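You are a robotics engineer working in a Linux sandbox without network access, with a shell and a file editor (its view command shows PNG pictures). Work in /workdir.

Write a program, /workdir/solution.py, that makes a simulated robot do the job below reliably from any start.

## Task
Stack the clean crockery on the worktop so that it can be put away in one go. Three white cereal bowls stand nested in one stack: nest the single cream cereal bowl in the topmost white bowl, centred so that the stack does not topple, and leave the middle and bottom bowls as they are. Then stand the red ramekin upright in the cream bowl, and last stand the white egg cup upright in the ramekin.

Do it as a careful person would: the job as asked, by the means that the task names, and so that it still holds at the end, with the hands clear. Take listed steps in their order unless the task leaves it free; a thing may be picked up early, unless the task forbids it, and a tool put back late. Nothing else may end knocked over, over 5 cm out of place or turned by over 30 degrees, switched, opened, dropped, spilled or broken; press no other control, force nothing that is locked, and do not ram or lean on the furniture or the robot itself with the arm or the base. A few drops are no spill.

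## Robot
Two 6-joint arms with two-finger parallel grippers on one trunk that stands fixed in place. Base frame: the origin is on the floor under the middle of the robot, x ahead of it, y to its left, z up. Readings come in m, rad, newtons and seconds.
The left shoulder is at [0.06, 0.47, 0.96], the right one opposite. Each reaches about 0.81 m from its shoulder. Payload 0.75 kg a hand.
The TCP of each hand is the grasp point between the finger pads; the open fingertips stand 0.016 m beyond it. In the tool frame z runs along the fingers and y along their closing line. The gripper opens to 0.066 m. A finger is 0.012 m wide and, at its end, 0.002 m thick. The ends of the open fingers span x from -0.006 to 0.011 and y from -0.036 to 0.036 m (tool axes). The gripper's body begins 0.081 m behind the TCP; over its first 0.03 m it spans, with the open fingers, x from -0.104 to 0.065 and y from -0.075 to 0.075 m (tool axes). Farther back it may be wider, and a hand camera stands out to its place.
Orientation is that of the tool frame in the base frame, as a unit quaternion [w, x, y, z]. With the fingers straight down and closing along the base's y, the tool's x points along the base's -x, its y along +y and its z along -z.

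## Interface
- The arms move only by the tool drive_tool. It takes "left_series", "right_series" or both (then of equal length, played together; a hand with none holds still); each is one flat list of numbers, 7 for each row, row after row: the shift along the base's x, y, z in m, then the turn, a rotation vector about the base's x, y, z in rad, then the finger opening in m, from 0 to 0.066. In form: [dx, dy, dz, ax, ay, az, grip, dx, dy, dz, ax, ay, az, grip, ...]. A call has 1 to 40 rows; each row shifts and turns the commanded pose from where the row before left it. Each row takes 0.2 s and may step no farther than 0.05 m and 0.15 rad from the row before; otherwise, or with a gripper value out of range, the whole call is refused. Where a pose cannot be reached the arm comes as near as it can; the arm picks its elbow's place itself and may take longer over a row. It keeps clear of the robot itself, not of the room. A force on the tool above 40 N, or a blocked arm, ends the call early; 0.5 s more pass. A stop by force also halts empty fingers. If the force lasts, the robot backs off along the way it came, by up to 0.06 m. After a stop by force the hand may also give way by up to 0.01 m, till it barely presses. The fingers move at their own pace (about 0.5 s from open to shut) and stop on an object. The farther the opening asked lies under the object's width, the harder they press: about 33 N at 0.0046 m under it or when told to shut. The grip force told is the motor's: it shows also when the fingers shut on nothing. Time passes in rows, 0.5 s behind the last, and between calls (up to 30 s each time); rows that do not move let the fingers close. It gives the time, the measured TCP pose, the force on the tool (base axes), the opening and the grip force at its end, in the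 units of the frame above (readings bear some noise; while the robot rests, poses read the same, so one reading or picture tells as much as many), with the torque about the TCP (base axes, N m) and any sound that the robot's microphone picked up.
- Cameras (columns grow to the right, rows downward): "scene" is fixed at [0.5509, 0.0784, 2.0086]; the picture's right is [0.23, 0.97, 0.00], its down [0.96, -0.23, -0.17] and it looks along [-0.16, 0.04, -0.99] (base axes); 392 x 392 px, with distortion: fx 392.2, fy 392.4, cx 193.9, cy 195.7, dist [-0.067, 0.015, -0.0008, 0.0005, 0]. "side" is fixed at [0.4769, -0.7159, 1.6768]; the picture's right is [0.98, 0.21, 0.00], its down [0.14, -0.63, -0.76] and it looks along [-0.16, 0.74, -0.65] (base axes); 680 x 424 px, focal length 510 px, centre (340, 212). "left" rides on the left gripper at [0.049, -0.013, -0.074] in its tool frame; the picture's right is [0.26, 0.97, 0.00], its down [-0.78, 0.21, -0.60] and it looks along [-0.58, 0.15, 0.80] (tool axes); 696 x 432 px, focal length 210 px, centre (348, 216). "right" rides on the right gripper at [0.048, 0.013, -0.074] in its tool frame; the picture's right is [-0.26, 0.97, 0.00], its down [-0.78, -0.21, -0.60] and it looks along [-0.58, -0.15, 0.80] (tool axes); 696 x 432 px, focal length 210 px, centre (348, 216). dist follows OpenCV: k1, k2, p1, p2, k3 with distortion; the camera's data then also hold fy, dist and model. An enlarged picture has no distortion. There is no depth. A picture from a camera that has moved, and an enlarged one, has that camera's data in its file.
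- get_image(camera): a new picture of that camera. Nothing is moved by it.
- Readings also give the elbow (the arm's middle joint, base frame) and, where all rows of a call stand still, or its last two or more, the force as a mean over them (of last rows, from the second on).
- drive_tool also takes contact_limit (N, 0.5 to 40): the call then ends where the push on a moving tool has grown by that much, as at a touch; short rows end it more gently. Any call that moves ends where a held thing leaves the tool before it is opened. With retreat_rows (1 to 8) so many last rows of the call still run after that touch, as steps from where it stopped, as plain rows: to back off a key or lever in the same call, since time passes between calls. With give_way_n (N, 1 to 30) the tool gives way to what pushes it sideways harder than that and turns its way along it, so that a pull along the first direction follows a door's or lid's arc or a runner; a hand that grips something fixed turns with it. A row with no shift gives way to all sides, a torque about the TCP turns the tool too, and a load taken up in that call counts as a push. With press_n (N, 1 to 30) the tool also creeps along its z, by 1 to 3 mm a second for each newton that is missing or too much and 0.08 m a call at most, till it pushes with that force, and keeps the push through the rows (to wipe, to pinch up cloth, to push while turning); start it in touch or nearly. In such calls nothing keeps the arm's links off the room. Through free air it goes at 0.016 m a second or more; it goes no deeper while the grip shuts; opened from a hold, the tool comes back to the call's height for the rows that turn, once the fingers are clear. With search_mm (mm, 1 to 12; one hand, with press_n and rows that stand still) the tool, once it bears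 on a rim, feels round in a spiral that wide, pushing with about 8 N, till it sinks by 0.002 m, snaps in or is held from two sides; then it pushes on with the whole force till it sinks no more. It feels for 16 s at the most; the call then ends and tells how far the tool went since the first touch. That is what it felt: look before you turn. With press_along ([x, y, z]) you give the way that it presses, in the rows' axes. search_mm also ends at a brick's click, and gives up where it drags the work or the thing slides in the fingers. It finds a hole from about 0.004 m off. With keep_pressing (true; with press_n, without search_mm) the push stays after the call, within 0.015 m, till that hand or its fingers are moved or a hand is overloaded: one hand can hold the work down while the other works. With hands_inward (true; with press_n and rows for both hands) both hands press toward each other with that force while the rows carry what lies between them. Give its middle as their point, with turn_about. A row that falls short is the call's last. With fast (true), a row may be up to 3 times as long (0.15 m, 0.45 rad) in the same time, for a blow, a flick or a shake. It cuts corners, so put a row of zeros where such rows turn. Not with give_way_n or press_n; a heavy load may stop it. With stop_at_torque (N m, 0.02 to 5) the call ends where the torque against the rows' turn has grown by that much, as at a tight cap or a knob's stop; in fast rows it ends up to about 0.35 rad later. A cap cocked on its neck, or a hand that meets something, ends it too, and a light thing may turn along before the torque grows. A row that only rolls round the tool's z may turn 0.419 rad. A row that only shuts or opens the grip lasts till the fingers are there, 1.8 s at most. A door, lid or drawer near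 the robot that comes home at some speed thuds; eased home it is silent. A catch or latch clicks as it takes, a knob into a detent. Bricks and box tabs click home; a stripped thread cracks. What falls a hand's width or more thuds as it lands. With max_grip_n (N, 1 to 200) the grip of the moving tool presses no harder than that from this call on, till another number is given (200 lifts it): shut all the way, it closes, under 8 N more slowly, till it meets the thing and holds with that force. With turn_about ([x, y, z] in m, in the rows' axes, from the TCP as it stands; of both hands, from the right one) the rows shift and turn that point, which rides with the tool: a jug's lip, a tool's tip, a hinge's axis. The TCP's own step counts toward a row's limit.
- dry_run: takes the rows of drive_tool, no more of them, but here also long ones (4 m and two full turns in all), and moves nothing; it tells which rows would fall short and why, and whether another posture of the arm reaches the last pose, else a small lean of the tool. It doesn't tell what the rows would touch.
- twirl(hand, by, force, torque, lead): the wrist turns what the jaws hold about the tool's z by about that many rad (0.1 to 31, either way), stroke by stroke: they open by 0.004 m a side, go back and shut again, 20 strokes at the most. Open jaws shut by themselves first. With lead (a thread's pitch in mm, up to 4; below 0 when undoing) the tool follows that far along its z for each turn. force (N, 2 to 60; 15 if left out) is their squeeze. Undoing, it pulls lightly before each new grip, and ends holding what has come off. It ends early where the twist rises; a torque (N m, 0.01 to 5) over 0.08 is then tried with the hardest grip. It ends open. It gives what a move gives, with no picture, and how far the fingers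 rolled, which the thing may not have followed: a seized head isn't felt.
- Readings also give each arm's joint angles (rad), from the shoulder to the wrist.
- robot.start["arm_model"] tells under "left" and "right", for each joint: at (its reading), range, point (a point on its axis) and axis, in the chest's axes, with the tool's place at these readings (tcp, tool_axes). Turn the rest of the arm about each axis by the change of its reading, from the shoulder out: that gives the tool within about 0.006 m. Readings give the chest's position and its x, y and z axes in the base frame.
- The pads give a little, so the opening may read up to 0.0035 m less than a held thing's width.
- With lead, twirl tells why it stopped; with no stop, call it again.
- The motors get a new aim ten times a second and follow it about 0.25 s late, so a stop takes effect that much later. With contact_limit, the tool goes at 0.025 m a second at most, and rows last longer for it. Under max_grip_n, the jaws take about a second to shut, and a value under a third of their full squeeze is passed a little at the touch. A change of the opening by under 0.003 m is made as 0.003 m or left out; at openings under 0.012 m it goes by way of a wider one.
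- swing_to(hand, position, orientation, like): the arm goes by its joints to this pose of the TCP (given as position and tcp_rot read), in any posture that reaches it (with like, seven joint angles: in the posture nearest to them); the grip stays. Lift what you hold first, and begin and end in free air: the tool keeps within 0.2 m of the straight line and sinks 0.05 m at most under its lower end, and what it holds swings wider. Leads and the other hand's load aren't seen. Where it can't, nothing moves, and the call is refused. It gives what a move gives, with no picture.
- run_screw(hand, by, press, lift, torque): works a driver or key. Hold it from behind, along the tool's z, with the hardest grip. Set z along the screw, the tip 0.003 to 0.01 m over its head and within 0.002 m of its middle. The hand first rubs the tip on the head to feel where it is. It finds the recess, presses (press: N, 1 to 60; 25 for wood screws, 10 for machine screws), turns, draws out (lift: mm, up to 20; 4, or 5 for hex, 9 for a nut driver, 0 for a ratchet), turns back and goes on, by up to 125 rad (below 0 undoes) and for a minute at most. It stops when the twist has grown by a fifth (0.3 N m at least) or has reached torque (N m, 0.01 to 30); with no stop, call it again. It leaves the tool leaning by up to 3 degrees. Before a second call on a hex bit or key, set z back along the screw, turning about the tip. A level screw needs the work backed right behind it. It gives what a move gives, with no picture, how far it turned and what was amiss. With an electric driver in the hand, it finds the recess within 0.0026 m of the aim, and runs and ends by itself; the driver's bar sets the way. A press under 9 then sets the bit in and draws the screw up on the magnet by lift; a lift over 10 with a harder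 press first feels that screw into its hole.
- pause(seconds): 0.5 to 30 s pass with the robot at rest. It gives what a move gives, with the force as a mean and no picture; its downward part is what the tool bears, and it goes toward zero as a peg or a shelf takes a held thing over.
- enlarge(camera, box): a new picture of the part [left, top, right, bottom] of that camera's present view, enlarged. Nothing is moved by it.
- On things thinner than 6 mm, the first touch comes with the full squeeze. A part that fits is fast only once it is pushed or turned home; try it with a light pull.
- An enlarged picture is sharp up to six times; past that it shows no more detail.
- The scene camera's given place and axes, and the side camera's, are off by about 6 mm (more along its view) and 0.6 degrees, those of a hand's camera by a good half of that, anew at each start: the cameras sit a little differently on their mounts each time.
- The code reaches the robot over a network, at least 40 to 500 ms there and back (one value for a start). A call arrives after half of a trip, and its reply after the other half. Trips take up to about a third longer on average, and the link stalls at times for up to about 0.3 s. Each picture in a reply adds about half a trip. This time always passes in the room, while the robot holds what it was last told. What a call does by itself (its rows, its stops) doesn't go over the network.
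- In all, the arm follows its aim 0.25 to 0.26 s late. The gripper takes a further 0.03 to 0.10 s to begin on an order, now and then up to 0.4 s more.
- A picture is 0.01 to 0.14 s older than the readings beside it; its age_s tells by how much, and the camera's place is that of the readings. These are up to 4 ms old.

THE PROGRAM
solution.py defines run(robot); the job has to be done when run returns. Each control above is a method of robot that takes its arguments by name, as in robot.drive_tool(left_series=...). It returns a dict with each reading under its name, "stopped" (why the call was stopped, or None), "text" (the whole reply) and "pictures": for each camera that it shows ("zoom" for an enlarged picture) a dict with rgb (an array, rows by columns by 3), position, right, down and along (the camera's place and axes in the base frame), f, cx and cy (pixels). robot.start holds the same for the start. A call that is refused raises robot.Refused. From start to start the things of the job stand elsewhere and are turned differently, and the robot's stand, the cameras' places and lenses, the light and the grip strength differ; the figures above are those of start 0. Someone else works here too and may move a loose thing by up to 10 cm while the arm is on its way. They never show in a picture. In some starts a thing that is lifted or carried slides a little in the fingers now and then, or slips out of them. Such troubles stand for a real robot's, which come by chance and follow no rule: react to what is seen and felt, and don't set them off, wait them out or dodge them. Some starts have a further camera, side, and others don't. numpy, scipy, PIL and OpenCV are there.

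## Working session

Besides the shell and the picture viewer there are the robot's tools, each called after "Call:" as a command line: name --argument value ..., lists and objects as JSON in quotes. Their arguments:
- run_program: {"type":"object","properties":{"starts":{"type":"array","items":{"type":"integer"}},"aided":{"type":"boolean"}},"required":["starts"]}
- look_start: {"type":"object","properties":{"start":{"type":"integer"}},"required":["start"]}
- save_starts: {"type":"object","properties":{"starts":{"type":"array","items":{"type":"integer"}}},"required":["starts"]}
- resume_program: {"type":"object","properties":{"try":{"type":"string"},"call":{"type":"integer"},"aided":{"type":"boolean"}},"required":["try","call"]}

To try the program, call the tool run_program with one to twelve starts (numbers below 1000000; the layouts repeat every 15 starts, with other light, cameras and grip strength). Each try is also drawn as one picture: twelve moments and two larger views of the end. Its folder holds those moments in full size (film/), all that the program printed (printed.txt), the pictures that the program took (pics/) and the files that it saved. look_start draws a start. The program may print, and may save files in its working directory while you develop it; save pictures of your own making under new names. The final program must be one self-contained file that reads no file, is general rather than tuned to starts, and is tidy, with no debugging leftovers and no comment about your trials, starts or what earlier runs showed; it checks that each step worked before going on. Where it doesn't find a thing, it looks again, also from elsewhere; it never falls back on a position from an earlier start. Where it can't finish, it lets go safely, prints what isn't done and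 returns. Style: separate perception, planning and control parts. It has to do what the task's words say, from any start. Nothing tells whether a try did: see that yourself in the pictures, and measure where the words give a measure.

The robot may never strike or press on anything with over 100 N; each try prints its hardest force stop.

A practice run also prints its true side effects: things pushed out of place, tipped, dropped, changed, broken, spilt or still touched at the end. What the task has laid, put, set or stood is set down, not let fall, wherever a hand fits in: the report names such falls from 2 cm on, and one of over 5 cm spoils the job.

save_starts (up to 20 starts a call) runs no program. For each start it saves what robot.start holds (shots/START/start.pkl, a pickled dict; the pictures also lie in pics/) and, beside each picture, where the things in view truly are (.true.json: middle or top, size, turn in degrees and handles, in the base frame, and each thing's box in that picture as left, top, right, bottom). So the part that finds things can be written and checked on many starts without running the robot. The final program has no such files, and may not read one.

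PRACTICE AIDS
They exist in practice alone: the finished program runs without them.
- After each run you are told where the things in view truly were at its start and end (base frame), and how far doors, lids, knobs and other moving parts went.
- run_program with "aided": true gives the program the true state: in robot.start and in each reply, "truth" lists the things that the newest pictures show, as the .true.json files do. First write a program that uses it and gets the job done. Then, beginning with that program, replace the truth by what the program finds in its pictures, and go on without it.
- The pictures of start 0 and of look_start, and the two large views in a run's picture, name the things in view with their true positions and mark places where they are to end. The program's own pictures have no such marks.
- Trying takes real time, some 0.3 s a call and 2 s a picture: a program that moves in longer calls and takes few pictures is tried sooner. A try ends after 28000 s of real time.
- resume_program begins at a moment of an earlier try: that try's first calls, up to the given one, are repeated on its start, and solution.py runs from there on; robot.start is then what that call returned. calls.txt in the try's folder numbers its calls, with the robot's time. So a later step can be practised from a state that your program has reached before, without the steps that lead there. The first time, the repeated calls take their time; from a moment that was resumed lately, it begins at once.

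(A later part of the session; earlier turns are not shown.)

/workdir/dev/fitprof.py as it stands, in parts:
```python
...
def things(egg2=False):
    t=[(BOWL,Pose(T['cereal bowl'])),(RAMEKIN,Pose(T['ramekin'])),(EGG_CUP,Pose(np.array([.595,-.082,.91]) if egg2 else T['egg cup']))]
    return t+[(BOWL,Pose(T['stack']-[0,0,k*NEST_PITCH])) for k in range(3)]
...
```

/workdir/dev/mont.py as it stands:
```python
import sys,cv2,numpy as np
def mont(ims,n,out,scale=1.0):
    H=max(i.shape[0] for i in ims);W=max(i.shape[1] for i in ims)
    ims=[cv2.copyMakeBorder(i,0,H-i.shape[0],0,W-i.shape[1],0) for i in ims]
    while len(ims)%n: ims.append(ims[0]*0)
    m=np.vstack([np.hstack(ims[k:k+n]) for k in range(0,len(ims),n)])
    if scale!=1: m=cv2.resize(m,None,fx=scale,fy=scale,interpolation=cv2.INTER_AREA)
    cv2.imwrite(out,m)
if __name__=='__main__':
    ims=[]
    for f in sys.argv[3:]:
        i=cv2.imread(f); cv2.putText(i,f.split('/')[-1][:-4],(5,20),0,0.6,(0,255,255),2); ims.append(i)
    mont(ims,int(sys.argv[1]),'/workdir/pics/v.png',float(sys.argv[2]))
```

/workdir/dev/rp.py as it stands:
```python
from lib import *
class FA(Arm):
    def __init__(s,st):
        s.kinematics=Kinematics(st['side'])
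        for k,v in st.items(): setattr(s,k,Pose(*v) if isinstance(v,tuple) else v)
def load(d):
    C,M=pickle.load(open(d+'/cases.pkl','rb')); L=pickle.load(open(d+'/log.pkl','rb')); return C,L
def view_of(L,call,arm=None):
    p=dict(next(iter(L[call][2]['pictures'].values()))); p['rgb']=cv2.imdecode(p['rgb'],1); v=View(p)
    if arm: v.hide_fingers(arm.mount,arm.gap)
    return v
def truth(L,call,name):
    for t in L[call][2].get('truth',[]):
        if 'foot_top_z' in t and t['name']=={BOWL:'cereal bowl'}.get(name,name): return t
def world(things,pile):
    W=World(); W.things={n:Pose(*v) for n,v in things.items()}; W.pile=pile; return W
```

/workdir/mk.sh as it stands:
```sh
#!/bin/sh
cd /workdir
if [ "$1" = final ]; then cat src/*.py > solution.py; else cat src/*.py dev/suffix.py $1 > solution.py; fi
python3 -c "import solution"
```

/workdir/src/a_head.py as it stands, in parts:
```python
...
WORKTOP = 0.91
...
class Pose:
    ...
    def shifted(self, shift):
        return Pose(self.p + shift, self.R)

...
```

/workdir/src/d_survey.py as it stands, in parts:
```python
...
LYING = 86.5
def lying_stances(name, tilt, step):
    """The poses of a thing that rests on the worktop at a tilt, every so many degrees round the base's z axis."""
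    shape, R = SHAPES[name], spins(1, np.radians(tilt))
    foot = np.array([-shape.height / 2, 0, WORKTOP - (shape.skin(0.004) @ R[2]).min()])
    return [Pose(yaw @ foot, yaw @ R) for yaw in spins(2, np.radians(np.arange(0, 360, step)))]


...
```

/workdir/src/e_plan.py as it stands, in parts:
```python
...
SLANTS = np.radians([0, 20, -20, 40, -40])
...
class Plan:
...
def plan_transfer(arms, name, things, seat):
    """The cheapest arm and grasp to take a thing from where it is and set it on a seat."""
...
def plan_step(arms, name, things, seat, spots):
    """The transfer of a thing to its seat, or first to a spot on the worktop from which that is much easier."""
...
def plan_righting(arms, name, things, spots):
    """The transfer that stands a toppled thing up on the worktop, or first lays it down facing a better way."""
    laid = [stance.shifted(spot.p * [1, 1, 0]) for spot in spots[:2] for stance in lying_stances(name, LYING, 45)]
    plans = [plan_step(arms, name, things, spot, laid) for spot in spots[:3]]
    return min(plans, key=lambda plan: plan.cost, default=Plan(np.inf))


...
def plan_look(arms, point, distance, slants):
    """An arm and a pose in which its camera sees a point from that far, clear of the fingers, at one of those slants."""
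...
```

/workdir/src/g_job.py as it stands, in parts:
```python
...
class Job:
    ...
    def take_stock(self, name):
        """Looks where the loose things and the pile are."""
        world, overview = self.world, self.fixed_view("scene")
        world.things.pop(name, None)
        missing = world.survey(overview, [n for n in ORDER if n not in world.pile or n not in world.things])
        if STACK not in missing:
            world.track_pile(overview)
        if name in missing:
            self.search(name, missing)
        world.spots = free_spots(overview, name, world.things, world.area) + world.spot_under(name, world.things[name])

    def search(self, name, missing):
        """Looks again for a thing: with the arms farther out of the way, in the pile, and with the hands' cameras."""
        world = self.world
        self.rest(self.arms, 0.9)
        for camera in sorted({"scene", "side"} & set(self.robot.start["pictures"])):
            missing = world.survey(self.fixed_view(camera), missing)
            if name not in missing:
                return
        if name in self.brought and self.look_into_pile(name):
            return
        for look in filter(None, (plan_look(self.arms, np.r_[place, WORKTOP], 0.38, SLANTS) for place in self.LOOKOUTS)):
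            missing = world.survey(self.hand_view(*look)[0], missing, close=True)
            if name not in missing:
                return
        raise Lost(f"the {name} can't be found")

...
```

Call:
run_program --starts '[40,41,43,44,48,53]' --aided true

```text
start 40: the program ran to its end; ended at 244 s after 123 calls; force stops 0; side effects: none; picture: runs/013_start40/film.png
truly, at the start (base frame, m): cereal bowl middle [0.432, 0.129, 0.944], turned -49.0 degrees; cereal bowl top [0.394, -0.13, 0.967], turned -90.0 degrees; ramekin middle [0.383, -0.344, 0.933], turned 125.0 degrees; bowl top [0.432, 0.129, 0.918], turned -49.0 degrees; egg cup middle [0.557, -0.39, 0.941], turned -103.0 degrees; ramekin top [0.383, -0.344, 0.918], turned 125.0 degrees; cereal bowl middle [0.394, -0.13, 0.993], turned -90.0 degrees; cereal bowl middle [0.394, -0.13, 0.969], turned -90.0 degrees; cereal bowl middle [0.394, -0.13, 0.944], turned -90.0 degrees; right hotplate lid middle [0.617, 0.525, 0.904], turned to -0.0 degrees (shut 0.0, open 88.0)
truly, at the end (base frame, m): cereal bowl middle [0.393, -0.129, 1.018], turned -38.0 degrees; cereal bowl top [0.394, -0.13, 0.967], turned -90.0 degrees; ramekin middle [0.393, -0.129, 1.022], turned 162.0 degrees; bowl top [0.393, -0.129, 0.992], turned -38.0 degrees; egg cup middle [0.392, -0.128, 1.038], turned -54.0 degrees; ramekin top [0.392, -0.129, 1.007], turned 162.0 degrees; right hotplate lid middle [0.617, 0.525, 0.904], turned to -0.0 degrees (shut 0.0, open 88.0)
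truly, parts that move: right hotplate lid turns from 0 (shut) to 88 (open) degrees: -0 at the start, -0 to -0 on the way, -0 at the end; right unit top drawer slides from 0 (shut) to 420 (open) mm: 0 at the start, 0 to 0 on the way, 0 at the end; salt mill head turns from 0 (shut) to 360 (open) degrees: 0 at the start, 0 to 0 on the way, 0 at the end
t22 PICK cream bowl left cost 0.3 depth 21 skew 0 RELAY
t67 PICK cream bowl right cost 1.8 depth 18 skew 0
t138 PICK ramekin right cost 1.7 depth 22 skew -0
t196 PICK egg cup right cost 0.8 depth 22 skew 15
Done: all is stacked.
end t243 calls 124 pictures 52 cpu 37

start 41: the program ran to its end; ended at 237 s after 118 calls; force stops 0; side effects: none; picture: runs/013_start41/film.png
truly, at the start (base frame, m): cereal bowl middle [0.594, 0.227, 0.944], turned -173.0 degrees; cereal bowl top [0.529, -0.03, 0.967], turned -90.0 degrees; ramekin middle [0.427, -0.175, 0.933], turned -169.0 degrees; bowl top [0.594, 0.227, 0.918], turned -173.0 degrees; egg cup middle [0.559, -0.254, 0.941], turned -90.0 degrees; ramekin top [0.427, -0.175, 0.918], turned -169.0 degrees; right hotplate lid middle [0.617, 0.625, 0.904], turned to -0.0 degrees (shut 0.0, open 88.0)
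truly, at the end (base frame, m): cereal bowl middle [0.528, -0.027, 1.018], turned 101.0 degrees; cereal bowl top [0.529, -0.03, 0.967], turned -90.0 degrees; ramekin middle [0.528, -0.028, 1.022], turned -153.0 degrees; bowl top [0.528, -0.027, 0.992], turned 101.0 degrees; egg cup middle [0.53, -0.027, 1.038], turned -71.0 degrees; ramekin top [0.528, -0.028, 1.007], turned -153.0 degrees; right hotplate lid middle [0.617, 0.625, 0.904], turned to -0.0 degrees (shut 0.0, open 88.0)
truly, parts that move: right hotplate lid turns from 0 (shut) to 88 (open) degrees: -0 at the start, -0 to -0 on the way, -0 at the end; right unit top drawer slides from 0 (shut) to 420 (open) mm: 0 at the start, 0 to 0 on the way, 0 at the end; salt mill head turns from 0 (shut) to 360 (open) degrees: 0 at the start, 0 to 0 on the way, 0 at the end; right unit middle drawer slides from 0 (shut) to 420 (open) mm: 0 at the start, 0 to 0 on the way, 0 at the end
t20 PICK cream bowl left cost 5.5 depth 18 skew -30
Setback: the cream bowl is no longer before the fingers
t46 PICK cream bowl left cost 5.6 depth 18 skew -30
t125 PICK ramekin right cost 11.0 depth 18 skew 30
t184 PICK egg cup right cost 3.5 depth 18 skew -45
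Done: all is stacked.
end t237 calls 119 pictures 48 cpu 61

start 43: the program ran to its end; ended at 254 s after 138 calls; force stops 0; side effects: none; picture: runs/013_start43/film.png
truly, at the start (base frame, m): cereal bowl middle [0.517, 0.062, 0.944], turned 131.0 degrees; cereal bowl top [0.39, -0.16, 0.967], turned -90.0 degrees; ramekin middle [0.358, -0.313, 0.933], turned 66.0 degrees; bowl top [0.517, 0.062, 0.918], turned 131.0 degrees; egg cup middle [0.537, -0.321, 0.941], turned 45.0 degrees; ramekin top [0.358, -0.313, 0.918], turned 66.0 degrees; cereal bowl middle [0.39, -0.16, 0.993], turned -90.0 degrees; cereal bowl middle [0.39, -0.16, 0.969], turned -90.0 degrees; cereal bowl middle [0.39, -0.16, 0.944], turned -90.0 degrees; right hotplate lid middle [0.567, 0.575, 0.904], turned to -0.0 degrees (shut 0.0, open 88.0)
truly, at the end (base frame, m): cereal bowl middle [0.389, -0.159, 1.018], turned 140.0 degrees; cereal bowl top [0.39, -0.16, 0.967], turned -90.0 degrees; ramekin middle [0.389, -0.159, 1.022], turned 12.0 degrees; bowl top [0.389, -0.159, 0.992], turned 140.0 degrees; egg cup middle [0.39, -0.159, 1.038], turned 81.0 degrees; ramekin top [0.389, -0.159, 1.007], turned 12.0 degrees; right hotplate lid middle [0.567, 0.575, 0.904], turned to -0.0 degrees (shut 0.0, open 88.0); cereal bowl middle [0.39, -0.16, 0.993], turned -90.0 degrees; cereal bowl middle [0.39, -0.16, 0.969], turned -90.0 degrees
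truly, parts that move: right hotplate lid turns from 0 (shut) to 88 (open) degrees: -0 at the start, -0 to -0 on the way, -0 at the end; salt mill head turns from 0 (shut) to 360 (open) degrees: 0 at the start, 0 to 0 on the way, 0 at the end
t20 PICK cream bowl left cost 0.5 depth 21 skew -0 RELAY
t61 PICK cream bowl right cost 1.3 depth 18 skew 0
t122 PICK ramekin right cost 1.9 depth 22 skew -0
Setback: the right arm stopped in row 8 (right hand): the held thing left the tool; the commanded pose is now
t155 PICK ramekin right cost 1.9 depth 22 skew -0
t211 PICK egg cup right cost 0.5 depth 22 skew 15
Done: all is stacked.
end t254 calls 139 pictures 57 cpu 40

start 44: the program ran to its end; ended at 218 s after 111 calls; force stops 0; side effects: none; picture: runs/013_start44/film.png
truly, at the start (base frame, m): cereal bowl middle [0.512, 0.136, 0.944], turned 16.0 degrees; cereal bowl top [0.355, -0.13, 0.967], turned -90.0 degrees; ramekin middle [0.394, -0.265, 0.933], turned -94.0 degrees; bowl top [0.512, 0.136, 0.918], turned 16.0 degrees; egg cup middle [0.573, -0.26, 0.941], turned 152.0 degrees; ramekin top [0.394, -0.265, 0.918], turned -94.0 degrees; cereal bowl middle [0.355, -0.13, 0.993], turned -90.0 degrees; cereal bowl middle [0.355, -0.13, 0.969], turned -90.0 degrees; cereal bowl middle [0.355, -0.13, 0.944], turned -90.0 degrees; right hotplate lid middle [0.567, 0.525, 0.904], turned to -0.0 degrees (shut 0.0, open 88.0)
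truly, at the end (base frame, m): cereal bowl middle [0.354, -0.13, 1.018], turned -24.0 degrees; cereal bowl top [0.355, -0.13, 0.967], turned -90.0 degrees; ramekin middle [0.354, -0.13, 1.022], turned -151.0 degrees; bowl top [0.354, -0.13, 0.992], turned -24.0 degrees; egg cup middle [0.353, -0.13, 1.038], turned 178.0 degrees; ramekin top [0.354, -0.13, 1.007], turned -151.0 degrees; right hotplate lid middle [0.567, 0.525, 0.904], turned to -0.0 degrees (shut 0.0, open 88.0)
truly, parts that move: right hotplate lid turns from 0 (shut) to 88 (open) degrees: -0 at the start, -0 to -0 on the way, -0 at the end; right unit top drawer slides from 0 (shut) to 420 (open) mm: 0 at the start, 0 to 0 on the way, 0 at the end; salt mill head turns from 0 (shut) to 360 (open) degrees: 0 at the start, 0 to 0 on the way, 0 at the end
Setback: the cream bowl is not where it was
t40 PICK cream bowl left cost 4.1 depth 18 skew -30
t108 PICK ramekin right cost 3.1 depth 22 skew -10
t171 PICK egg cup right cost 1.0 depth 22 skew 15
Done: all is stacked.
end t218 calls 112 pictures 44 cpu 36

start 48: the program ran to its end; ended at 271 s after 133 calls; force stops 0; side effects: none; picture: runs/013_start48/film.png
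truly, at the start (base frame, m): cereal bowl middle [0.62, 0.135, 0.944], turned -157.0 degrees; cereal bowl top [0.551, -0.13, 0.967], turned -90.0 degrees; ramekin middle [0.411, -0.314, 0.933], turned -179.0 degrees; bowl top [0.62, 0.135, 0.918], turned -157.0 degrees; egg cup middle [0.646, -0.313, 0.941], turned -80.0 degrees; ramekin top [0.411, -0.314, 0.918], turned -179.0 degrees; cereal bowl middle [0.551, -0.13, 0.993], turned -90.0 degrees; cereal bowl middle [0.551, -0.13, 0.969], turned -90.0 degrees; cereal bowl middle [0.551, -0.13, 0.944], turned -90.0 degrees; right hotplate lid middle [0.667, 0.525, 0.904], turned to -0.0 degrees (shut 0.0, open 88.0)
truly, at the end (base frame, m): cereal bowl middle [0.55, -0.13, 1.018], turned 178.0 degrees; cereal bowl top [0.551, -0.13, 0.967], turned -90.0 degrees; ramekin middle [0.55, -0.13, 1.022], turned -155.0 degrees; bowl top [0.55, -0.13, 0.992], turned 178.0 degrees; egg cup middle [0.552, -0.128, 1.038], turned -64.0 degrees; ramekin top [0.551, -0.131, 1.007], turned -155.0 degrees
truly, parts that move: right hotplate lid turns from 0 (shut) to 88 (open) degrees: -0 at the start, -0 to -0 on the way, -0 at the end; right unit top drawer slides from 0 (shut) to 420 (open) mm: 0 at the start, 0 to 0 on the way, 0 at the end; salt mill head turns from 0 (shut) to 360 (open) degrees: 0 at the start, 0 to 0 on the way, 0 at the end
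t29 PICK cream bowl left cost 1.2 depth 21 skew -20 RELAY
Setback: the cream bowl is no longer before the fingers
t55 PICK cream bowl left cost 0.3 depth 21 skew -0 RELAY
t96 PICK cream bowl right cost 2.3 depth 18 skew -10
t167 PICK ramekin right cost 7.9 depth 18 skew 20
t220 PICK egg cup right cost 2.3 depth 19 skew -40
Done: all is stacked.
end t271 calls 134 pictures 53 cpu 65

start 53: the program ran to its end; ended at 255 s after 106 calls; force stops 0; side effects: none; picture: runs/013_start53/film.png
truly, at the start (base frame, m): cereal bowl middle [0.523, 0.262, 0.944], turned 25.0 degrees; cereal bowl top [0.35, 0.07, 0.967], turned -90.0 degrees; ramekin middle [0.323, -0.197, 0.933], turned -52.0 degrees; bowl top [0.523, 0.262, 0.918], turned 25.0 degrees; egg cup middle [0.442, -0.067, 0.941], turned -172.0 degrees; ramekin top [0.323, -0.197, 0.918], turned -52.0 degrees; cereal bowl middle [0.35, 0.07, 0.993], turned -90.0 degrees; cereal bowl middle [0.35, 0.07, 0.969], turned -90.0 degrees; right hotplate lid middle [0.567, 0.725, 0.904], turned to -0.0 degrees (shut 0.0, open 88.0)
truly, at the end (base frame, m): cereal bowl middle [0.35, 0.071, 1.018], turned -6.0 degrees; cereal bowl top [0.35, 0.07, 0.967], turned -90.0 degrees; ramekin middle [0.35, 0.071, 1.022], turned -33.0 degrees; bowl top [0.35, 0.071, 0.992], turned -6.0 degrees; egg cup middle [0.35, 0.069, 1.038], turned -162.0 degrees; ramekin top [0.35, 0.071, 1.007], turned -33.0 degrees; right hotplate lid middle [0.567, 0.725, 0.904], turned to -0.0 degrees (shut 0.0, open 88.0)
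truly, parts that move: right hotplate lid turns from 0 (shut) to 88 (open) degrees: -0 at the start, -0 to -0 on the way, -0 at the end; right unit top drawer slides from 0 (shut) to 420 (open) mm: 0 at the start, 0 to 0 on the way, 0 at the end; salt mill head turns from 0 (shut) to 360 (open) degrees: 0 at the start, 0 to 0 on the way, 0 at the end
t17 PICK cream bowl left cost 1.3 depth 18 skew -0
t97 PICK ramekin right cost 7.5 depth 18 skew 30
Setback: the ramekin is no longer before the fingers
t129 PICK ramekin right cost 7.7 depth 18 skew 30
t192 PICK egg cup right cost 3.0 depth 19 skew -40
Done: all is stacked.
end t255 calls 107 pictures 46 cpu 67
```

```bash
cd /workdir && for s in 40 41 43 44 48 53; do echo == $s; grep -n -B2 "g14\|rows 3 .*g64" runs/013_start$s/dev.txt | grep "grip" | cut -c1-200; done; grep -n -B12 -A6 "left the tool" runs/013_start43/dev.txt | cut -c1-220 | head -40
```

```text
== 40
20-P8 grip True cream 0.98/136 fits 1 centre [386.7  61.1 957.5] tilt 0.2 slid [-0.  -0.   0.1] [0. 0. 0.] depth 18.7 TRUE [393.  53. 958.] tilt 0
101-P36 grip True ramek 0.84/188 fits 1 centre [ 383.1 -124.  1024.2] tilt 0.2 slid [-0. -0.  0.] [ 0.  -0.1 -0. ] depth 17.8 TRUE [ 392. -129. 1023.] tilt 1
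140-P50 grip True egg c 0.92/42 fits 6 centre [ 383.3 -123.4 1042. ] tilt 0.2 slid [0. 0. 0.] [-0.   0.1  0. ] depth 23.6 TRUE [ 392. -128. 1042.] tilt 0
== 41
94-P32 grip True ramek 0.76/180 fits 6 centre [ 525.7  -28.7 1028.8] tilt 0.2 slid [-0.1  0.  -0.1] [-0.1 -0.1  0. ] depth 16.1 TRUE [ 528.  -27. 1027.] tilt 1
== 43
21-P8 grip True cream 0.99/122 fits 1 centre [365.2  24.6 957.9] tilt 0.2 slid [ 0.  -0.   0.1] [ 0.  0. -0.] depth 19.4 TRUE [369.  17. 958.] tilt 0
56-P20 grip True cream 0.97/94 fits 1 centre [ 387.3 -153.9 1019.2] tilt 0.1 slid [ 0.   0.  -0.1] [-0. -0.  0.] depth 18.0 TRUE [ 389. -159. 1020.] tilt 1
115-P40 grip True ramek 0.83/210 fits 1 centre [ 386.4 -154.  1023.6] tilt 0.3 slid [-0.  -0.1  0. ] [ 0.  0. -0.] depth 19.9 TRUE [ 389. -159. 1023.] tilt 0
== 44
42-P14 grip True cream 0.99/117 fits 1 centre [ 350.5 -130.5 1017.6] tilt 0.2 slid [ 0.1 -0.   0. ] [-0.1  0.1 -0.1] depth 19.2 TRUE [ 354. -130. 1018.] tilt 0
83-P28 grip True ramek 0.84/185 fits 1 centre [ 350.1 -130.4 1024.3] tilt 0.2 slid [-0. -0. -0.] [-0. -0. -0.] depth 21.2 TRUE [ 354. -130. 1023.] tilt 1
126-P42 grip True egg c 1.00/44 fits 1 centre [ 351.  -130.3 1041.8] tilt 0.3 slid [-0.  -0.   0.3] [-0.1  0.2  0. ] depth 23.0 TRUE [ 355. -130. 1042.] tilt 1
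== 48
34-P11 grip True cream 0.92/153 fits 1 centre [428.8   7.  956.5] tilt 0.3 slid [ 0.  -0.   0.1] [-0. -0. -0.] depth 22.7 TRUE [429.  12. 957.] tilt 0
70-P23 grip True cream 0.94/112 fits 1 centre [ 552.5 -134.7 1020. ] tilt 0.2 slid [-0.   0.   0.1] [0. 0. 0.] depth 18.0 TRUE [ 550. -130. 1021.] tilt 1
109-P37 grip True ramek 0.77/196 fits 6 centre [ 552.2 -135.1 1023.1] tilt 0.4 slid [-0.1 -0.  -0.1] [-0. -0. -0.] depth 15.7 TRUE [ 550. -130. 1023.] tilt 1
151-P51 grip True egg c 1.00/22 fits 6 centre [ 552.7 -135.8 1041.6] tilt 0.3 slid [-0.1  0.   0.1] [ 0.  -0.1 -0. ] depth 17.3 TRUE [ 551. -129. 1040.] tilt 4
== 53
81-P30 grip True ramek 0.85/206 fits 1 centre [ 336.2   80.7 1027.1] tilt 0.9 slid [ 0. -0. -0.] [-0.   0.1 -0. ] depth 17.1 TRUE [ 351.   71. 1028.] tilt 1
67-   #58 t122 r rows 29 want [  36.5  183.8 -133.1] miss [-3.4  0.7  1.2]  [ 322.3 -358.3 1035.8] gap 33.9 f 0 F [4. 2. 7.]  
68-P24 locate True ramek 0.92/175 fits 3 offset [-1.4 -1.  -4.3] change [ -0.2 -11.4  -4. ] twist [-0.9 -2.2  1.1] 
69->> t122 PICK ramekin right cost 1.9 depth 22 skew -0
70-   #60 t125 r rows 6 want [  3.3  10.  -42.1] miss [-1.2 -1.9  1.9]  [ 324.7 -349.5  995.6] gap 33.9 f 0 F [ 2. -0.  7.]  
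71-   #61 t126 r rows 3 want [ 1.2  1.9 -1.9] miss [-0.6  0.2 -1.3]  [ 325.3 -347.4  992.4] gap 33.9 f 0 F [-1.  1.  5.]  
72-P25 locate True ramek 0.91/232 fits 1 offset [-1.9 -1.9 -4.1] change [-0.5 -0.8  0.2] twist [-0.9 -2.5  1.1] 
73-   #63 t129 r rows 10 want [  2.1   1.4 -38.8] miss [-0.6 -1.3  1.3]  [ 327.3 -346.4  954.9] gap 33.9 f 0 F [ 2. -0.  7.]  
74-   #64 t130 r rows 3 want [ 0.6  1.3 -1.3] miss [-1.   0.2 -1.6]  [ 326.9 -344.9  952. ] gap 33.9 f 0 F [-11.  -6.  -4.]  
75-   #65 t131 r rows 3 want [ 1.  -0.2  1.6] miss [0.9 0.6 0.6]  [ 328.8 -344.5  954.2] gap 33.9 f 0 F [ 0. -1. -9.]  
76-P26 locate True ramek 0.88/299 fits 1 offset [-1.9 -1.9 -3.4] change [ 0.1 -0.   0.8] twist [-1.  -2.7  1.1] 
77-   #67 t133 r rows 3 d [0. 0. 0.] [0. 0. 0.] g0 -> [ 329.  -344.2  955.6] gap 4.3 f 33 F [6. 2. 0.]  
78-P27 grip True ramek 0.86/225 fits 1 centre [ 358.  -317.5  933. ] tilt 0.5 slid [ 1.  -0.8  1. ] [-0.6 -0.5  0.7] depth 19.5 TRUE [ 360. -313.  933.] tilt 0
79:   #69 t136 r rows 10 d [-1.1 -0.4 40.1] [-0.1  0.2  0. ] g0 -> [ 328.1 -344.2  991.2] gap 0.0 f 26 F [5. 2. 4.] stopped in row 8 (right hand): the held thing left the tool; the commanded pose is now the measured one 
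80:>> Setback: the right arm stopped in row 8 (right hand): the held thing left the tool; the commanded pose is now the measured one
81-   #70 t138 r rows 3 d [0. 0. 0.] [0. 0. 0.] g14 -> [ 328.1 -344.5  991. ] gap 13.9 f 0 F [4. 2. 2.]  
82-   #71 t140 r rows 10 want [-1.8 -1.6 39.9] miss [-0.2  1.1 -1.9]  [ 326.1 -345.  1029. ] gap 13.9 f 0 F [ -0.   0. -10.]  
83-   #72 t147 r rows 29 want [ -39.6 -195.1  140.4] miss [0.7 0.4 1.6]  [ 287.2 -539.7 1171. ] gap 13.9 f 0 F [ 7. -0.  6.]  
84-P28 survey missing [] {'ramek': [356.0, -315.0, 0], 'egg c': [537.0, -320.0, 0]} ['TRUE [ 357. -311.  933.] tilt 0', 'TRUE [ 537. -321.  941.] tilt 0']
85-   #74 t155 r rows 29 want [  39.1  195.4 -133.3] miss [ 1.8 -1.9  0.3]  [ 328.1 -346.2 1038. ] gap 33.9 f 0 F [2. 2. 8.]  
86-P29 locate True ramek 0.91/182 fits 1 offset [-1.9 -1.  -4.9] change [-0.   0.9 -1.6] twist [-1.  -2.5  1.1] 
```

View /workdir/runs/013_start41/film.png

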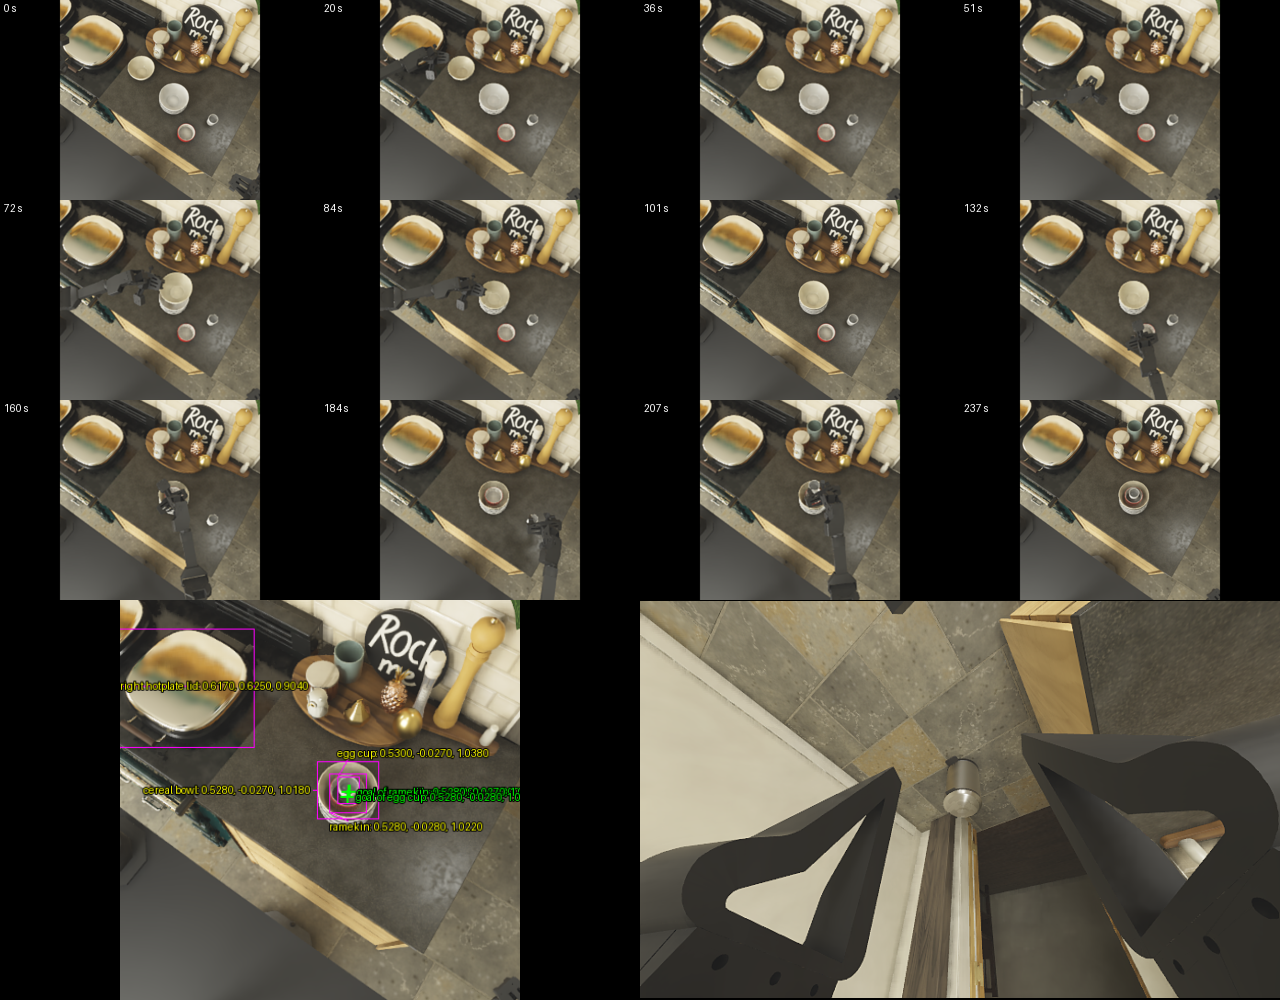

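```bash
cd /workdir && cat dev/t23.py dev/t16.py dev/lib.py | head -120; grep -n "survey" runs/012_start10/dev.txt | cut -c1-200 | tail -12
```

```text
from rp import *
np.set_printoptions(precision=0)
d=sys.argv[1]; n={'e':EGG_CUP,'r':RAMEKIN}[sys.argv[2]]
C,L=load('/workdir/runs/'+d); S=[c for c in C if c[0]=='survey' and c[6][1]][:int(sys.argv[3])]; ims=[]
for kind,i,call,st,things,pile,a in S:
    v=view_of(L,call); v.pose=Pose(st[0],st[1]); v.hidden=st[2]; W=world(things,pile); K={k:p for k,p in W.things.items() if k not in a[0]}
    t=truth(L,call,n); t0=time.time()
    P=likely_poses(v,n,stances_of(n,True),WORK_AREA,10 if n==EGG_CUP else 4); R=[]
    for p in P:
        q,s=fit_resting(v,n,p,K); c=q.outward(SHAPES[n].height/2*UP)
        R.append((np.linalg.norm(c[:2]-t['centre'][:2]) if t else 9,s,q,looks_like(v,n,q),stands_clear(v,n,q,K)))
    R.sort(key=lambda r:r[0]); b=R[0]
    print(i,'nearest %.0f mm sup %.2f tilt %.0f yaw %.0f'%(b[0]*1e3,b[1],np.degrees(b[2].tilt),np.degrees(np.arctan2(b[2].axis[1],b[2].axis[0]))),b[3:],'best other %.2f'%max(r[1] for r in R[1:]),'%.0fs'%(time.time()-t0),flush=True)
    print('   warmth',warmth(inside_colour(v,n,b[2])).round(2),warmth(np.median(surroundings(v,n,b[2]),axis=0)).round(2)); F=Fitter(v,{CAMERA:v.pose,n:b[2]},{},{CAMERA:v.pose}); im=draw(F,F.beliefs,[n],2,str(i))
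    u=np.clip(v.project(np.array(t['centre'])) if t else v.size/2,100,v.size-100).astype(int)*2; ims.append(im[u[1]-170:u[1]+170,u[0]-170:u[0]+170])
cv2.imwrite(f'/workdir/pics/{d}.png',np.concatenate(ims,1))
from lib import *
np.set_printoptions(precision=2)
r=pickle.load(open('/workdir/shots/0/start.pkl','rb'))
class R: start=r
arms=[Arm(R,'left'),Arm(R,'right')]
n={"e":EGG_CUP,"r":RAMEKIN}[sys.argv.pop(1)]; tilt=float(sys.argv.pop(1))
for i in map(int,sys.argv[1:]):
    v=View(pickle.load(open(f'/workdir/shots/{i}/start.pkl','rb'))['pictures']['scene'])
    W=World(); W.survey(v,ORDER); spots=free_spots(v,n,W.things,W.area); T={k:W.things[k] for k in (STACK,RAMEKIN,EGG_CUP) if k!=RAMEKIN or n==RAMEKIN}
    for st in lying_stances(n,tilt,45):
        t0=time.time(); T[n]=st.shifted(W.things[n].p*[1,1,0]); out=f'{i} {T[n].p[:2]} yaw {np.degrees(np.arctan2(st.axis[1],st.axis[0])):4.0f}'
        for k in range(3):
            P=plan_righting(arms,n,T,spots)
            if not P.arm: out+=' NONE'; break
            out+=f' | {P.arm.side[0]} cost {P.cost:.1f} lean {np.degrees(np.arctan2(-P.grasp.tool.R[:,0]@UP, -P.grasp.tool.R[:,2]@UP)):.0f} to {P.seat.p[:2]} tilt {np.degrees(P.seat.tilt):.0f}'
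            T[n]=P.seat
            if P.seat.tilt<1: break
        print(out,'%.0fs'%(time.time()-t0),flush=True)
import sys,pickle,glob,time,json
sys.path.insert(0,'/workdir/dev')
from mont import mont
exec(''.join(open(f).read() for f in sorted(glob.glob('/workdir/src/*.py'))))
np.set_printoptions(precision=1,suppress=True,linewidth=200)
def read_pose(r,h):
    q=r[h+'_tcp_rot']; return Pose(np.array(r[h+'_position']), Rotation.from_quat([q[1],q[2],q[3],q[0]]).as_matrix())
def truth_poses(things):
    T={}
    for t in things:
        if t['name']=='cereal bowl' and 'top' in t: T[STACK]=Pose(np.array(t['top'][:2]+[0.91]))
        elif 'foot_top_z' in t:
            n={'cereal bowl':BOWL}.get(t['name'],t['name'])
            if n in SHAPES and n not in T: T[n]=Pose(np.array(t['centre'][:2]+[t['foot_top_z'][0]]))
    return T
def draw(F,poses,names,s=1,text=''):
    v=np.clip(F.view.rgb[:,:,::-1],0,255).astype(np.uint8).copy()
    cs,_=cv2.findContours(F.view.hidden,cv2.RETR_LIST,cv2.CHAIN_APPROX_NONE); cv2.drawContours(v,cs,-1,(255,128,0),1)
    v=cv2.resize(v,None,fx=s,fy=s,interpolation=cv2.INTER_CUBIC)
    for n in names:
        o=F.outline(poses,n,6.0); u=F.view.pixels(F.in_camera(poses,n).outward(o.points)); k=F.view.shows(u)
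        for p,kk in zip(u[k],o.kinds[k]): cv2.circle(v,tuple(((p+.5)*s*16-8).astype(int)),16,[(0,255,0),(255,255,0),(255,0,255)][kk],-1,cv2.LINE_AA,4)
    cv2.putText(v,text,(5,20),0,0.6,(0,255,255),2)
    return v
182:P57 survey missing ['cream bowl', 'egg cup'] {} ['TRUE [ 394. -129. 1018.] tilt 0', 'TRUE [ 644. -176.  933.] tilt 86']
190:P59 survey missing ['egg cup'] {'ramek': [391.0, -349.0, 0]} ['TRUE [ 383. -344.  933.] tilt 0', 'TRUE [ 644. -176.  933.] tilt 86']
209:P65 survey missing ['ramekin', 'egg cup'] {} ['TRUE [ 400. -319.  956.] tilt 70', 'TRUE [ 644. -176.  933.] tilt 86']
212:P66 survey missing ['ramekin', 'egg cup'] {} ['TRUE [ 400. -319.  956.] tilt 70', 'TRUE [ 644. -176.  933.] tilt 86']
213:P67 survey missing ['ramekin', 'egg cup'] {} ['TRUE [ 400. -319.  956.] tilt 70', 'TRUE [ 644. -176.  933.] tilt 86']
217:P68 survey missing ['ramekin'] {'egg c': [647.0, -188.0, 86]} ['TRUE [ 400. -319.  956.] tilt 70', 'TRUE [ 644. -176.  933.] tilt 86']
222:P69 survey missing [] {'ramek': [642.0, 369.0, 86]} ['TRUE [ 400. -319.  956.] tilt 70']
225:P70 survey missing ['ramekin', 'egg cup'] {} ['TRUE [ 400. -319.  956.] tilt 70', 'TRUE [ 644. -176.  933.] tilt 86']
228:P71 survey missing ['ramekin', 'egg cup'] {} ['TRUE [ 400. -319.  956.] tilt 70', 'TRUE [ 644. -176.  933.] tilt 86']
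229:P72 survey missing ['ramekin', 'egg cup'] {} ['TRUE [ 400. -319.  956.] tilt 70', 'TRUE [ 644. -176.  933.] tilt 86']
233:P73 survey missing ['ramekin'] {'egg c': [646.0, -189.0, 86]} ['TRUE [ 400. -319.  956.] tilt 70', 'TRUE [ 644. -176.  933.] tilt 86']
238:P74 survey missing [] {'ramek': [774.0, 192.0, 86]} ['TRUE [ 400. -319.  956.] tilt 70']
```

```bash
cd /workdir && timeout 500 python3 dev/t23.py 012_start10 r 6 2>&1 | cut -c1-150
```

```text
68 nearest 5 mm sup 0.45 tilt 86 yaw 14 (np.True_, True) best other 0.48 16s
   warmth 0.52 0.09
69 nearest 433 mm sup 0.57 tilt 86 yaw -60 (np.False_, True) best other 0.55 14s
   warmth 0.39 0.29
73 nearest 2 mm sup 0.16 tilt 0 yaw 0 (np.False_, True) best other 0.52 14s
   warmth 0.52 0.11
74 nearest 632 mm sup 0.21 tilt 70 yaw -60 (np.True_, True) best other 0.59 14s
   warmth 0.41 0.24
```

View /workdir/pics/012_start10.png

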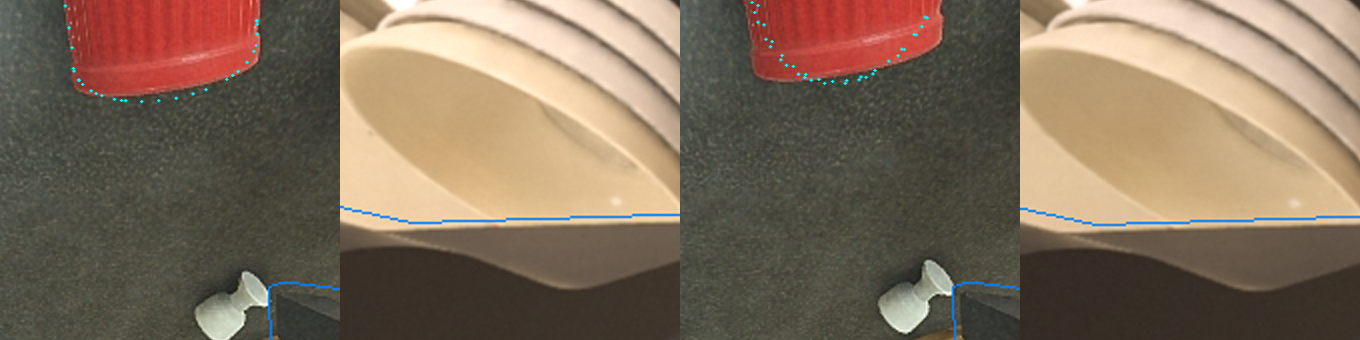

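```bash
cd /workdir && cp -r src dev/src_v4 && python3 - <<'E'
import re
def sub(f,a,b):
    s=open(f).read(); assert s.count(a)==1,(f,a,s.count(a)); open(f,'w').write(s.replace(a,b))
sub('src/e_plan.py','''    laid = [stance.shifted(spot.p * [1, 1, 0]) for spot in spots[:2] for stance in lying_stances(name, LYING, 45)]
    plans = [plan_step(arms, name, things, spot, laid) for spot in spots[:3]]
    return min(plans, key=lambda plan: plan.cost, default=Plan(np.inf))
''','''    if not spots:
        return Plan(np.inf)
    seat = min(spots[:4], key=lambda spot: plan_transfer(arms, name, things, spot).cost)
    laid = [stance.shifted(spot.p * [1, 1, 0]) for spot in spots[:2] for stance in lying_stances(name, LYING, 45)]
    return plan_step(arms, name, things, seat, laid)
''')
sub('src/g_job.py','''        world.things.pop(name, None)
        missing''','''        last = world.things.pop(name, None)
        missing''')
sub('src/g_job.py','''            self.search(name, missing)
''','''            self.search(name, missing, [last.p[:2]] if last else [])
''')
sub('src/g_job.py','''    def search(self, name, missing):
        """Looks again for a thing: with the arms farther out of the way, in the pile, and with the hands' cameras."""''',
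'''    def search(self, name, missing, likely):
        """Looks again for a thing: with the arms farther out of the way, in the pile, and with the hands' cameras,
        first at the likely places."""''')
sub('src/g_job.py','''        for look in filter(None, (plan_look(self.arms, np.r_[place, WORKTOP], 0.38, SLANTS) for place in self.LOOKOUTS)):
''','''        for look in filter(None, (plan_look(self.arms, np.r_[xy, WORKTOP], 0.38, SLANTS) for xy in likely + self.LOOKOUTS)):
''')
E
timeout 550 python3 dev/t16.py r 86.5 10 2>&1 | cut -c1-200
```

```text
10 [ 0.37 -0.35] yaw    0 | r cost 9.9 lean 0 to [ 0.51 -0.04] tilt 86 | l cost 2.8 lean -40 to [ 0.5  -0.02] tilt 0 16s
10 [ 0.37 -0.37] yaw   45 | r cost 9.7 lean 50 to [ 0.56 -0.13] tilt 0 8s
10 [ 0.39 -0.37] yaw   90 | r cost 14.7 lean -50 to [ 0.56 -0.13] tilt 0 9s
10 [ 0.41 -0.37] yaw  135 | r cost 5.7 lean -40 to [ 0.56 -0.13] tilt 0 11s
10 [ 0.41 -0.35] yaw  180 | r cost 3.2 lean -40 to [ 0.56 -0.13] tilt 0 2s
10 [ 0.41 -0.33] yaw -135 | r cost 3.4 lean -40 to [ 0.56 -0.13] tilt 0 3s
10 [ 0.39 -0.33] yaw  -90 | r cost 3.5 lean -40 to [ 0.56 -0.13] tilt 0 10s
10 [ 0.37 -0.33] yaw  -45 | r cost 6.9 lean -40 to [ 0.56 -0.13] tilt 0 11s
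```

```bash
cd /workdir && timeout 550 python3 dev/t16.py e 86.5 10 2>&1 | cut -c1-200
```

```text
10 [ 0.54 -0.4 ] yaw    0 | r cost 12.7 lean 85 to [ 0.41 -0.04] tilt 86 | l cost 5.5 lean -45 to [ 0.47 -0.01] tilt 0 6s
10 [ 0.55 -0.42] yaw   45 | r cost 12.5 lean 65 to [ 0.43 -0.03] tilt 86 | l cost 2.0 lean -45 to [ 0.41 -0.01] tilt 0 3s
10 [ 0.57 -0.43] yaw   90 | r cost 7.2 lean -50 to [ 0.41 -0.01] tilt 0 3s
10 [ 0.59 -0.42] yaw  135 | r cost 3.4 lean -50 to [ 0.41 -0.01] tilt 0 1s
10 [ 0.6 -0.4] yaw  180 | r cost 3.0 lean -50 to [ 0.41 -0.01] tilt 0 1s
10 [ 0.59 -0.37] yaw -135 | r cost 3.0 lean -50 to [ 0.41 -0.01] tilt 0 1s
10 [ 0.57 -0.36] yaw  -90 | r cost 6.6 lean -50 to [ 0.41 -0.01] tilt 0 3s
10 [ 0.55 -0.37] yaw  -45 | r cost 11.8 lean -55 to [ 0.41 -0.01] tilt 0 3s
```

```bash
cd /workdir && ./mk.sh dev/hook1.py
```

```text
(no output)
```

Call:
run_program --starts '[4,10,12]' --aided true

```text
start 4: the program ran to its end; ended at 424 s after 177 calls; force stops 0; side effects: none; picture: runs/014_start4/film.png
truly, at the start (base frame, m): cereal bowl middle [0.38, 0.169, 0.944], turned -85.0 degrees; cereal bowl top [0.349, -0.08, 0.967], turned -90.0 degrees; ramekin middle [0.319, -0.333, 0.933], turned 136.0 degrees; bowl top [0.38, 0.169, 0.918], turned -85.0 degrees; egg cup middle [0.517, -0.269, 0.941], turned 171.0 degrees; ramekin top [0.319, -0.333, 0.918], turned 136.0 degrees; cereal bowl middle [0.349, -0.08, 0.993], turned -90.0 degrees; cereal bowl middle [0.349, -0.08, 0.969], turned -90.0 degrees; cereal bowl middle [0.349, -0.08, 0.944], turned -90.0 degrees; right hotplate lid middle [0.567, 0.575, 0.904], turned to -0.0 degrees (shut 0.0, open 88.0)
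truly, at the end (base frame, m): cereal bowl middle [0.347, -0.079, 1.018], turned -154.0 degrees; ramekin middle [0.347, -0.079, 1.022], turned -154.0 degrees; bowl top [0.347, -0.079, 0.992], turned -154.0 degrees; egg cup middle [0.345, -0.077, 1.038], turned -178.0 degrees; ramekin top [0.347, -0.079, 1.007], turned -154.0 degrees; right hotplate lid middle [0.567, 0.575, 0.904], turned to -0.0 degrees (shut 0.0, open 88.0)
truly, parts that move: right hotplate lid turns from 0 (shut) to 88 (open) degrees: -0 at the start, -0 to -0 on the way, -0 at the end; right unit top drawer slides from 0 (shut) to 420 (open) mm: 0 at the start, 0 to 0 on the way, 0 at the end; salt mill head turns from 0 (shut) to 360 (open) degrees: 0 at the start, 0 to 0 on the way, 0 at the end
t15 PICK egg cup right cost 0.2 depth 22 skew 10 RELAY
Setback: the egg cup is no longer before the fingers
t36 PICK egg cup right cost 0.3 depth 22 skew 15 RELAY
topple egg cup 1.3
t86 PICK cream bowl left cost 2.3 depth 18 skew -10
t159 PICK ramekin right cost 1.0 depth 26 skew 0
Setback: the egg cup is not where it was
t287 PICK egg cup right cost 5.7 depth 18 skew -45 RELAY
t360 PICK egg cup left cost 3.0 depth 19 skew -40
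t397 slid [-3.3  0.1  4.6] [3.3 2.3 2.8] depth 11.4
Done: all is stacked.
end t424 calls 178 pictures 68 cpu 67

start 10: the program ran to its end; ended at 586 s after 236 calls; force stops 0; side effects: none; picture: runs/014_start10/film.png
truly, at the start (base frame, m): cereal bowl middle [0.432, 0.129, 0.944], turned -49.0 degrees; cereal bowl top [0.394, -0.13, 0.967], turned -90.0 degrees; ramekin middle [0.383, -0.344, 0.933], turned 125.0 degrees; bowl top [0.432, 0.129, 0.918], turned -49.0 degrees; egg cup middle [0.557, -0.39, 0.941], turned -102.0 degrees; ramekin top [0.383, -0.344, 0.918], turned 125.0 degrees; cereal bowl middle [0.394, -0.13, 0.993], turned -90.0 degrees; cereal bowl middle [0.394, -0.13, 0.969], turned -90.0 degrees; cereal bowl middle [0.394, -0.13, 0.944], turned -90.0 degrees; right hotplate lid middle [0.617, 0.525, 0.904], turned to -0.0 degrees (shut 0.0, open 88.0)
truly, at the end (base frame, m): cereal bowl middle [0.393, -0.131, 1.018], turned -29.0 degrees; ramekin middle [0.394, -0.131, 1.022], turned 108.0 degrees; bowl top [0.393, -0.131, 0.992], turned -29.0 degrees; egg cup middle [0.395, -0.132, 1.038], turned -142.0 degrees; ramekin top [0.394, -0.131, 1.007], turned 108.0 degrees; right hotplate lid middle [0.617, 0.525, 0.904], turned to -0.0 degrees (shut 0.0, open 88.0)
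truly, parts that move: right hotplate lid turns from 0 (shut) to 88 (open) degrees: -0 at the start, -0 to -0 on the way, -0 at the end; right unit top drawer slides from 0 (shut) to 420 (open) mm: 0 at the start, 0 to 0 on the way, 0 at the end; salt mill head turns from 0 (shut) to 360 (open) degrees: 0 at the start, 0 to 0 on the way, 0 at the end; right unit middle drawer slides from 0 (shut) to 420 (open) mm: 0 at the start, 0 to 0 on the way, 0 at the end
t17 PICK egg cup right cost 0.5 depth 22 skew 5 RELAY
Setback: the egg cup is no longer before the fingers
t42 PICK egg cup right cost 1.0 depth 20 skew 30 RELAY
topple egg cup 0.7
t97 PICK cream bowl left cost 0.3 depth 21 skew -0 RELAY
t148 PICK cream bowl right cost 2.4 depth 18 skew -10
t223 PICK ramekin right cost 2.0 depth 22 skew 0
t238 slid [ 0.1  0.8 15.5] [-4.5 -3.1  0.1] depth 6.4
Setback: the right arm stopped in row 15 (right hand): the held thing left the tool; the commanded pose is no
t266 PICK ramekin right cost 3.2 depth 22 skew -0
t288 slid [-0.2  0.1 13.5] [-0.5  1.9 -0.1] depth 8.4
Setback: the ramekin has slid down the fingers
t322 PICK ramekin right cost 3.0 depth 22 skew -0
Setback: the egg cup is not where it was
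t448 PICK egg cup right cost 4.7 depth 18 skew -45 RELAY
t516 PICK egg cup right cost 3.1 depth 19 skew -40
Done: all is stacked.
end t586 calls 237 pictures 90 cpu 79

start 12: the program ran to its end; ended at 882 s after 337 calls; force stops 0; side effects: none; picture: runs/014_start12/film.png
truly, at the start (base frame, m): cereal bowl middle [0.41, 0.232, 0.944], turned 54.0 degrees; cereal bowl top [0.39, -0.015, 0.967], turned -90.0 degrees; ramekin middle [0.326, -0.232, 0.933], turned 171.0 degrees; bowl top [0.41, 0.232, 0.918], turned 54.0 degrees; egg cup middle [0.549, -0.18, 0.941], turned 103.0 degrees; ramekin top [0.326, -0.232, 0.918], turned 171.0 degrees; right hotplate lid middle [0.567, 0.725, 0.904], turned to -0.0 degrees (shut 0.0, open 88.0)
truly, at the end (base frame, m): cereal bowl middle [0.389, -0.014, 1.018], turned 22.0 degrees; cereal bowl top [0.39, -0.015, 0.967], turned -90.0 degrees; ramekin middle [0.389, -0.013, 1.022], turned -169.0 degrees; bowl top [0.389, -0.014, 0.992], turned 22.0 degrees; egg cup middle [0.568, -0.18, 0.933], turned 17.0 degrees; ramekin top [0.389, -0.013, 1.007], turned -169.0 degrees; right hotplate lid middle [0.567, 0.725, 0.904], turned to -0.0 degrees (shut 0.0, open 88.0)
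truly, parts that move: right hotplate lid turns from 0 (shut) to 88 (open) degrees: -0 at the start, -0 to -0 on the way, -0 at the end; right unit top drawer slides from 0 (shut) to 420 (open) mm: 0 at the start, 0 to 0 on the way, 0 at the end; salt mill head turns from 0 (shut) to 360 (open) degrees: 0 at the start, 0 to 0 on the way, 0 at the end
t13 PICK egg cup right cost 1.0 depth 20 skew 30 RELAY
topple egg cup 0.7
t59 PICK cream bowl left cost 1.8 depth 18 skew -0
t126 PICK ramekin right cost 4.4 depth 18 skew 20
t207 PICK egg cup right cost 5.8 depth 18 skew -45 RELAY
Setback: the egg cup is no longer before the fingers
t253 PICK egg cup right cost 5.8 depth 18 skew -45 RELAY
Setback: the egg cup is no longer before the fingers
t299 PICK egg cup right cost 5.8 depth 18 skew -45 RELAY
Setback: the egg cup is no longer before the fingers
t349 PICK egg cup right cost 5.8 depth 18 skew -45 RELAY
Setback: the egg cup is no longer before the fingers
t399 PICK egg cup right cost 5.8 depth 18 skew -45 RELAY
Setback: the egg cup is no longer before the fingers
t451 PICK egg cup right cost 5.8 depth 18 skew -45 RELAY
Setback: the egg cup is no longer before the fingers
t498 PICK egg cup right cost 5.8 depth 18 skew -45 RELAY
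Setback: the egg cup is no longer before the fingers
t545 PICK egg cup right cost 5.8 depth 18 skew -45 RELAY
Setback: the egg cup is no longer before the fingers
t602 PICK egg cup right cost 5.9 depth 18 skew -45 RELAY
Setback: the egg cup is no longer before the fingers
t651 PICK egg cup right cost 5.8 depth 18 skew -45 RELAY
Setback: the egg cup is no longer before the fingers
t700 PICK egg cup right cost 5.8 depth 18 skew -45 RELAY
Setback: the egg cup is no longer before the fingers
t754 PICK egg cup right cost 5.8 depth 18 skew -45 RELAY
Setback: the egg cup is no longer before the fingers
t809 PICK egg cup right cost 5.8 depth 18 skew -45 RELAY
Setback: the egg cup is no longer before the fingers
t862 PICK egg cup right cost 5.8 depth 18 skew -45 RELAY
Setback: the egg cup is no longer before the fingers
Not done: the egg cup is not on the pile.
end t882 calls 338 pictures 126 cpu 286
```

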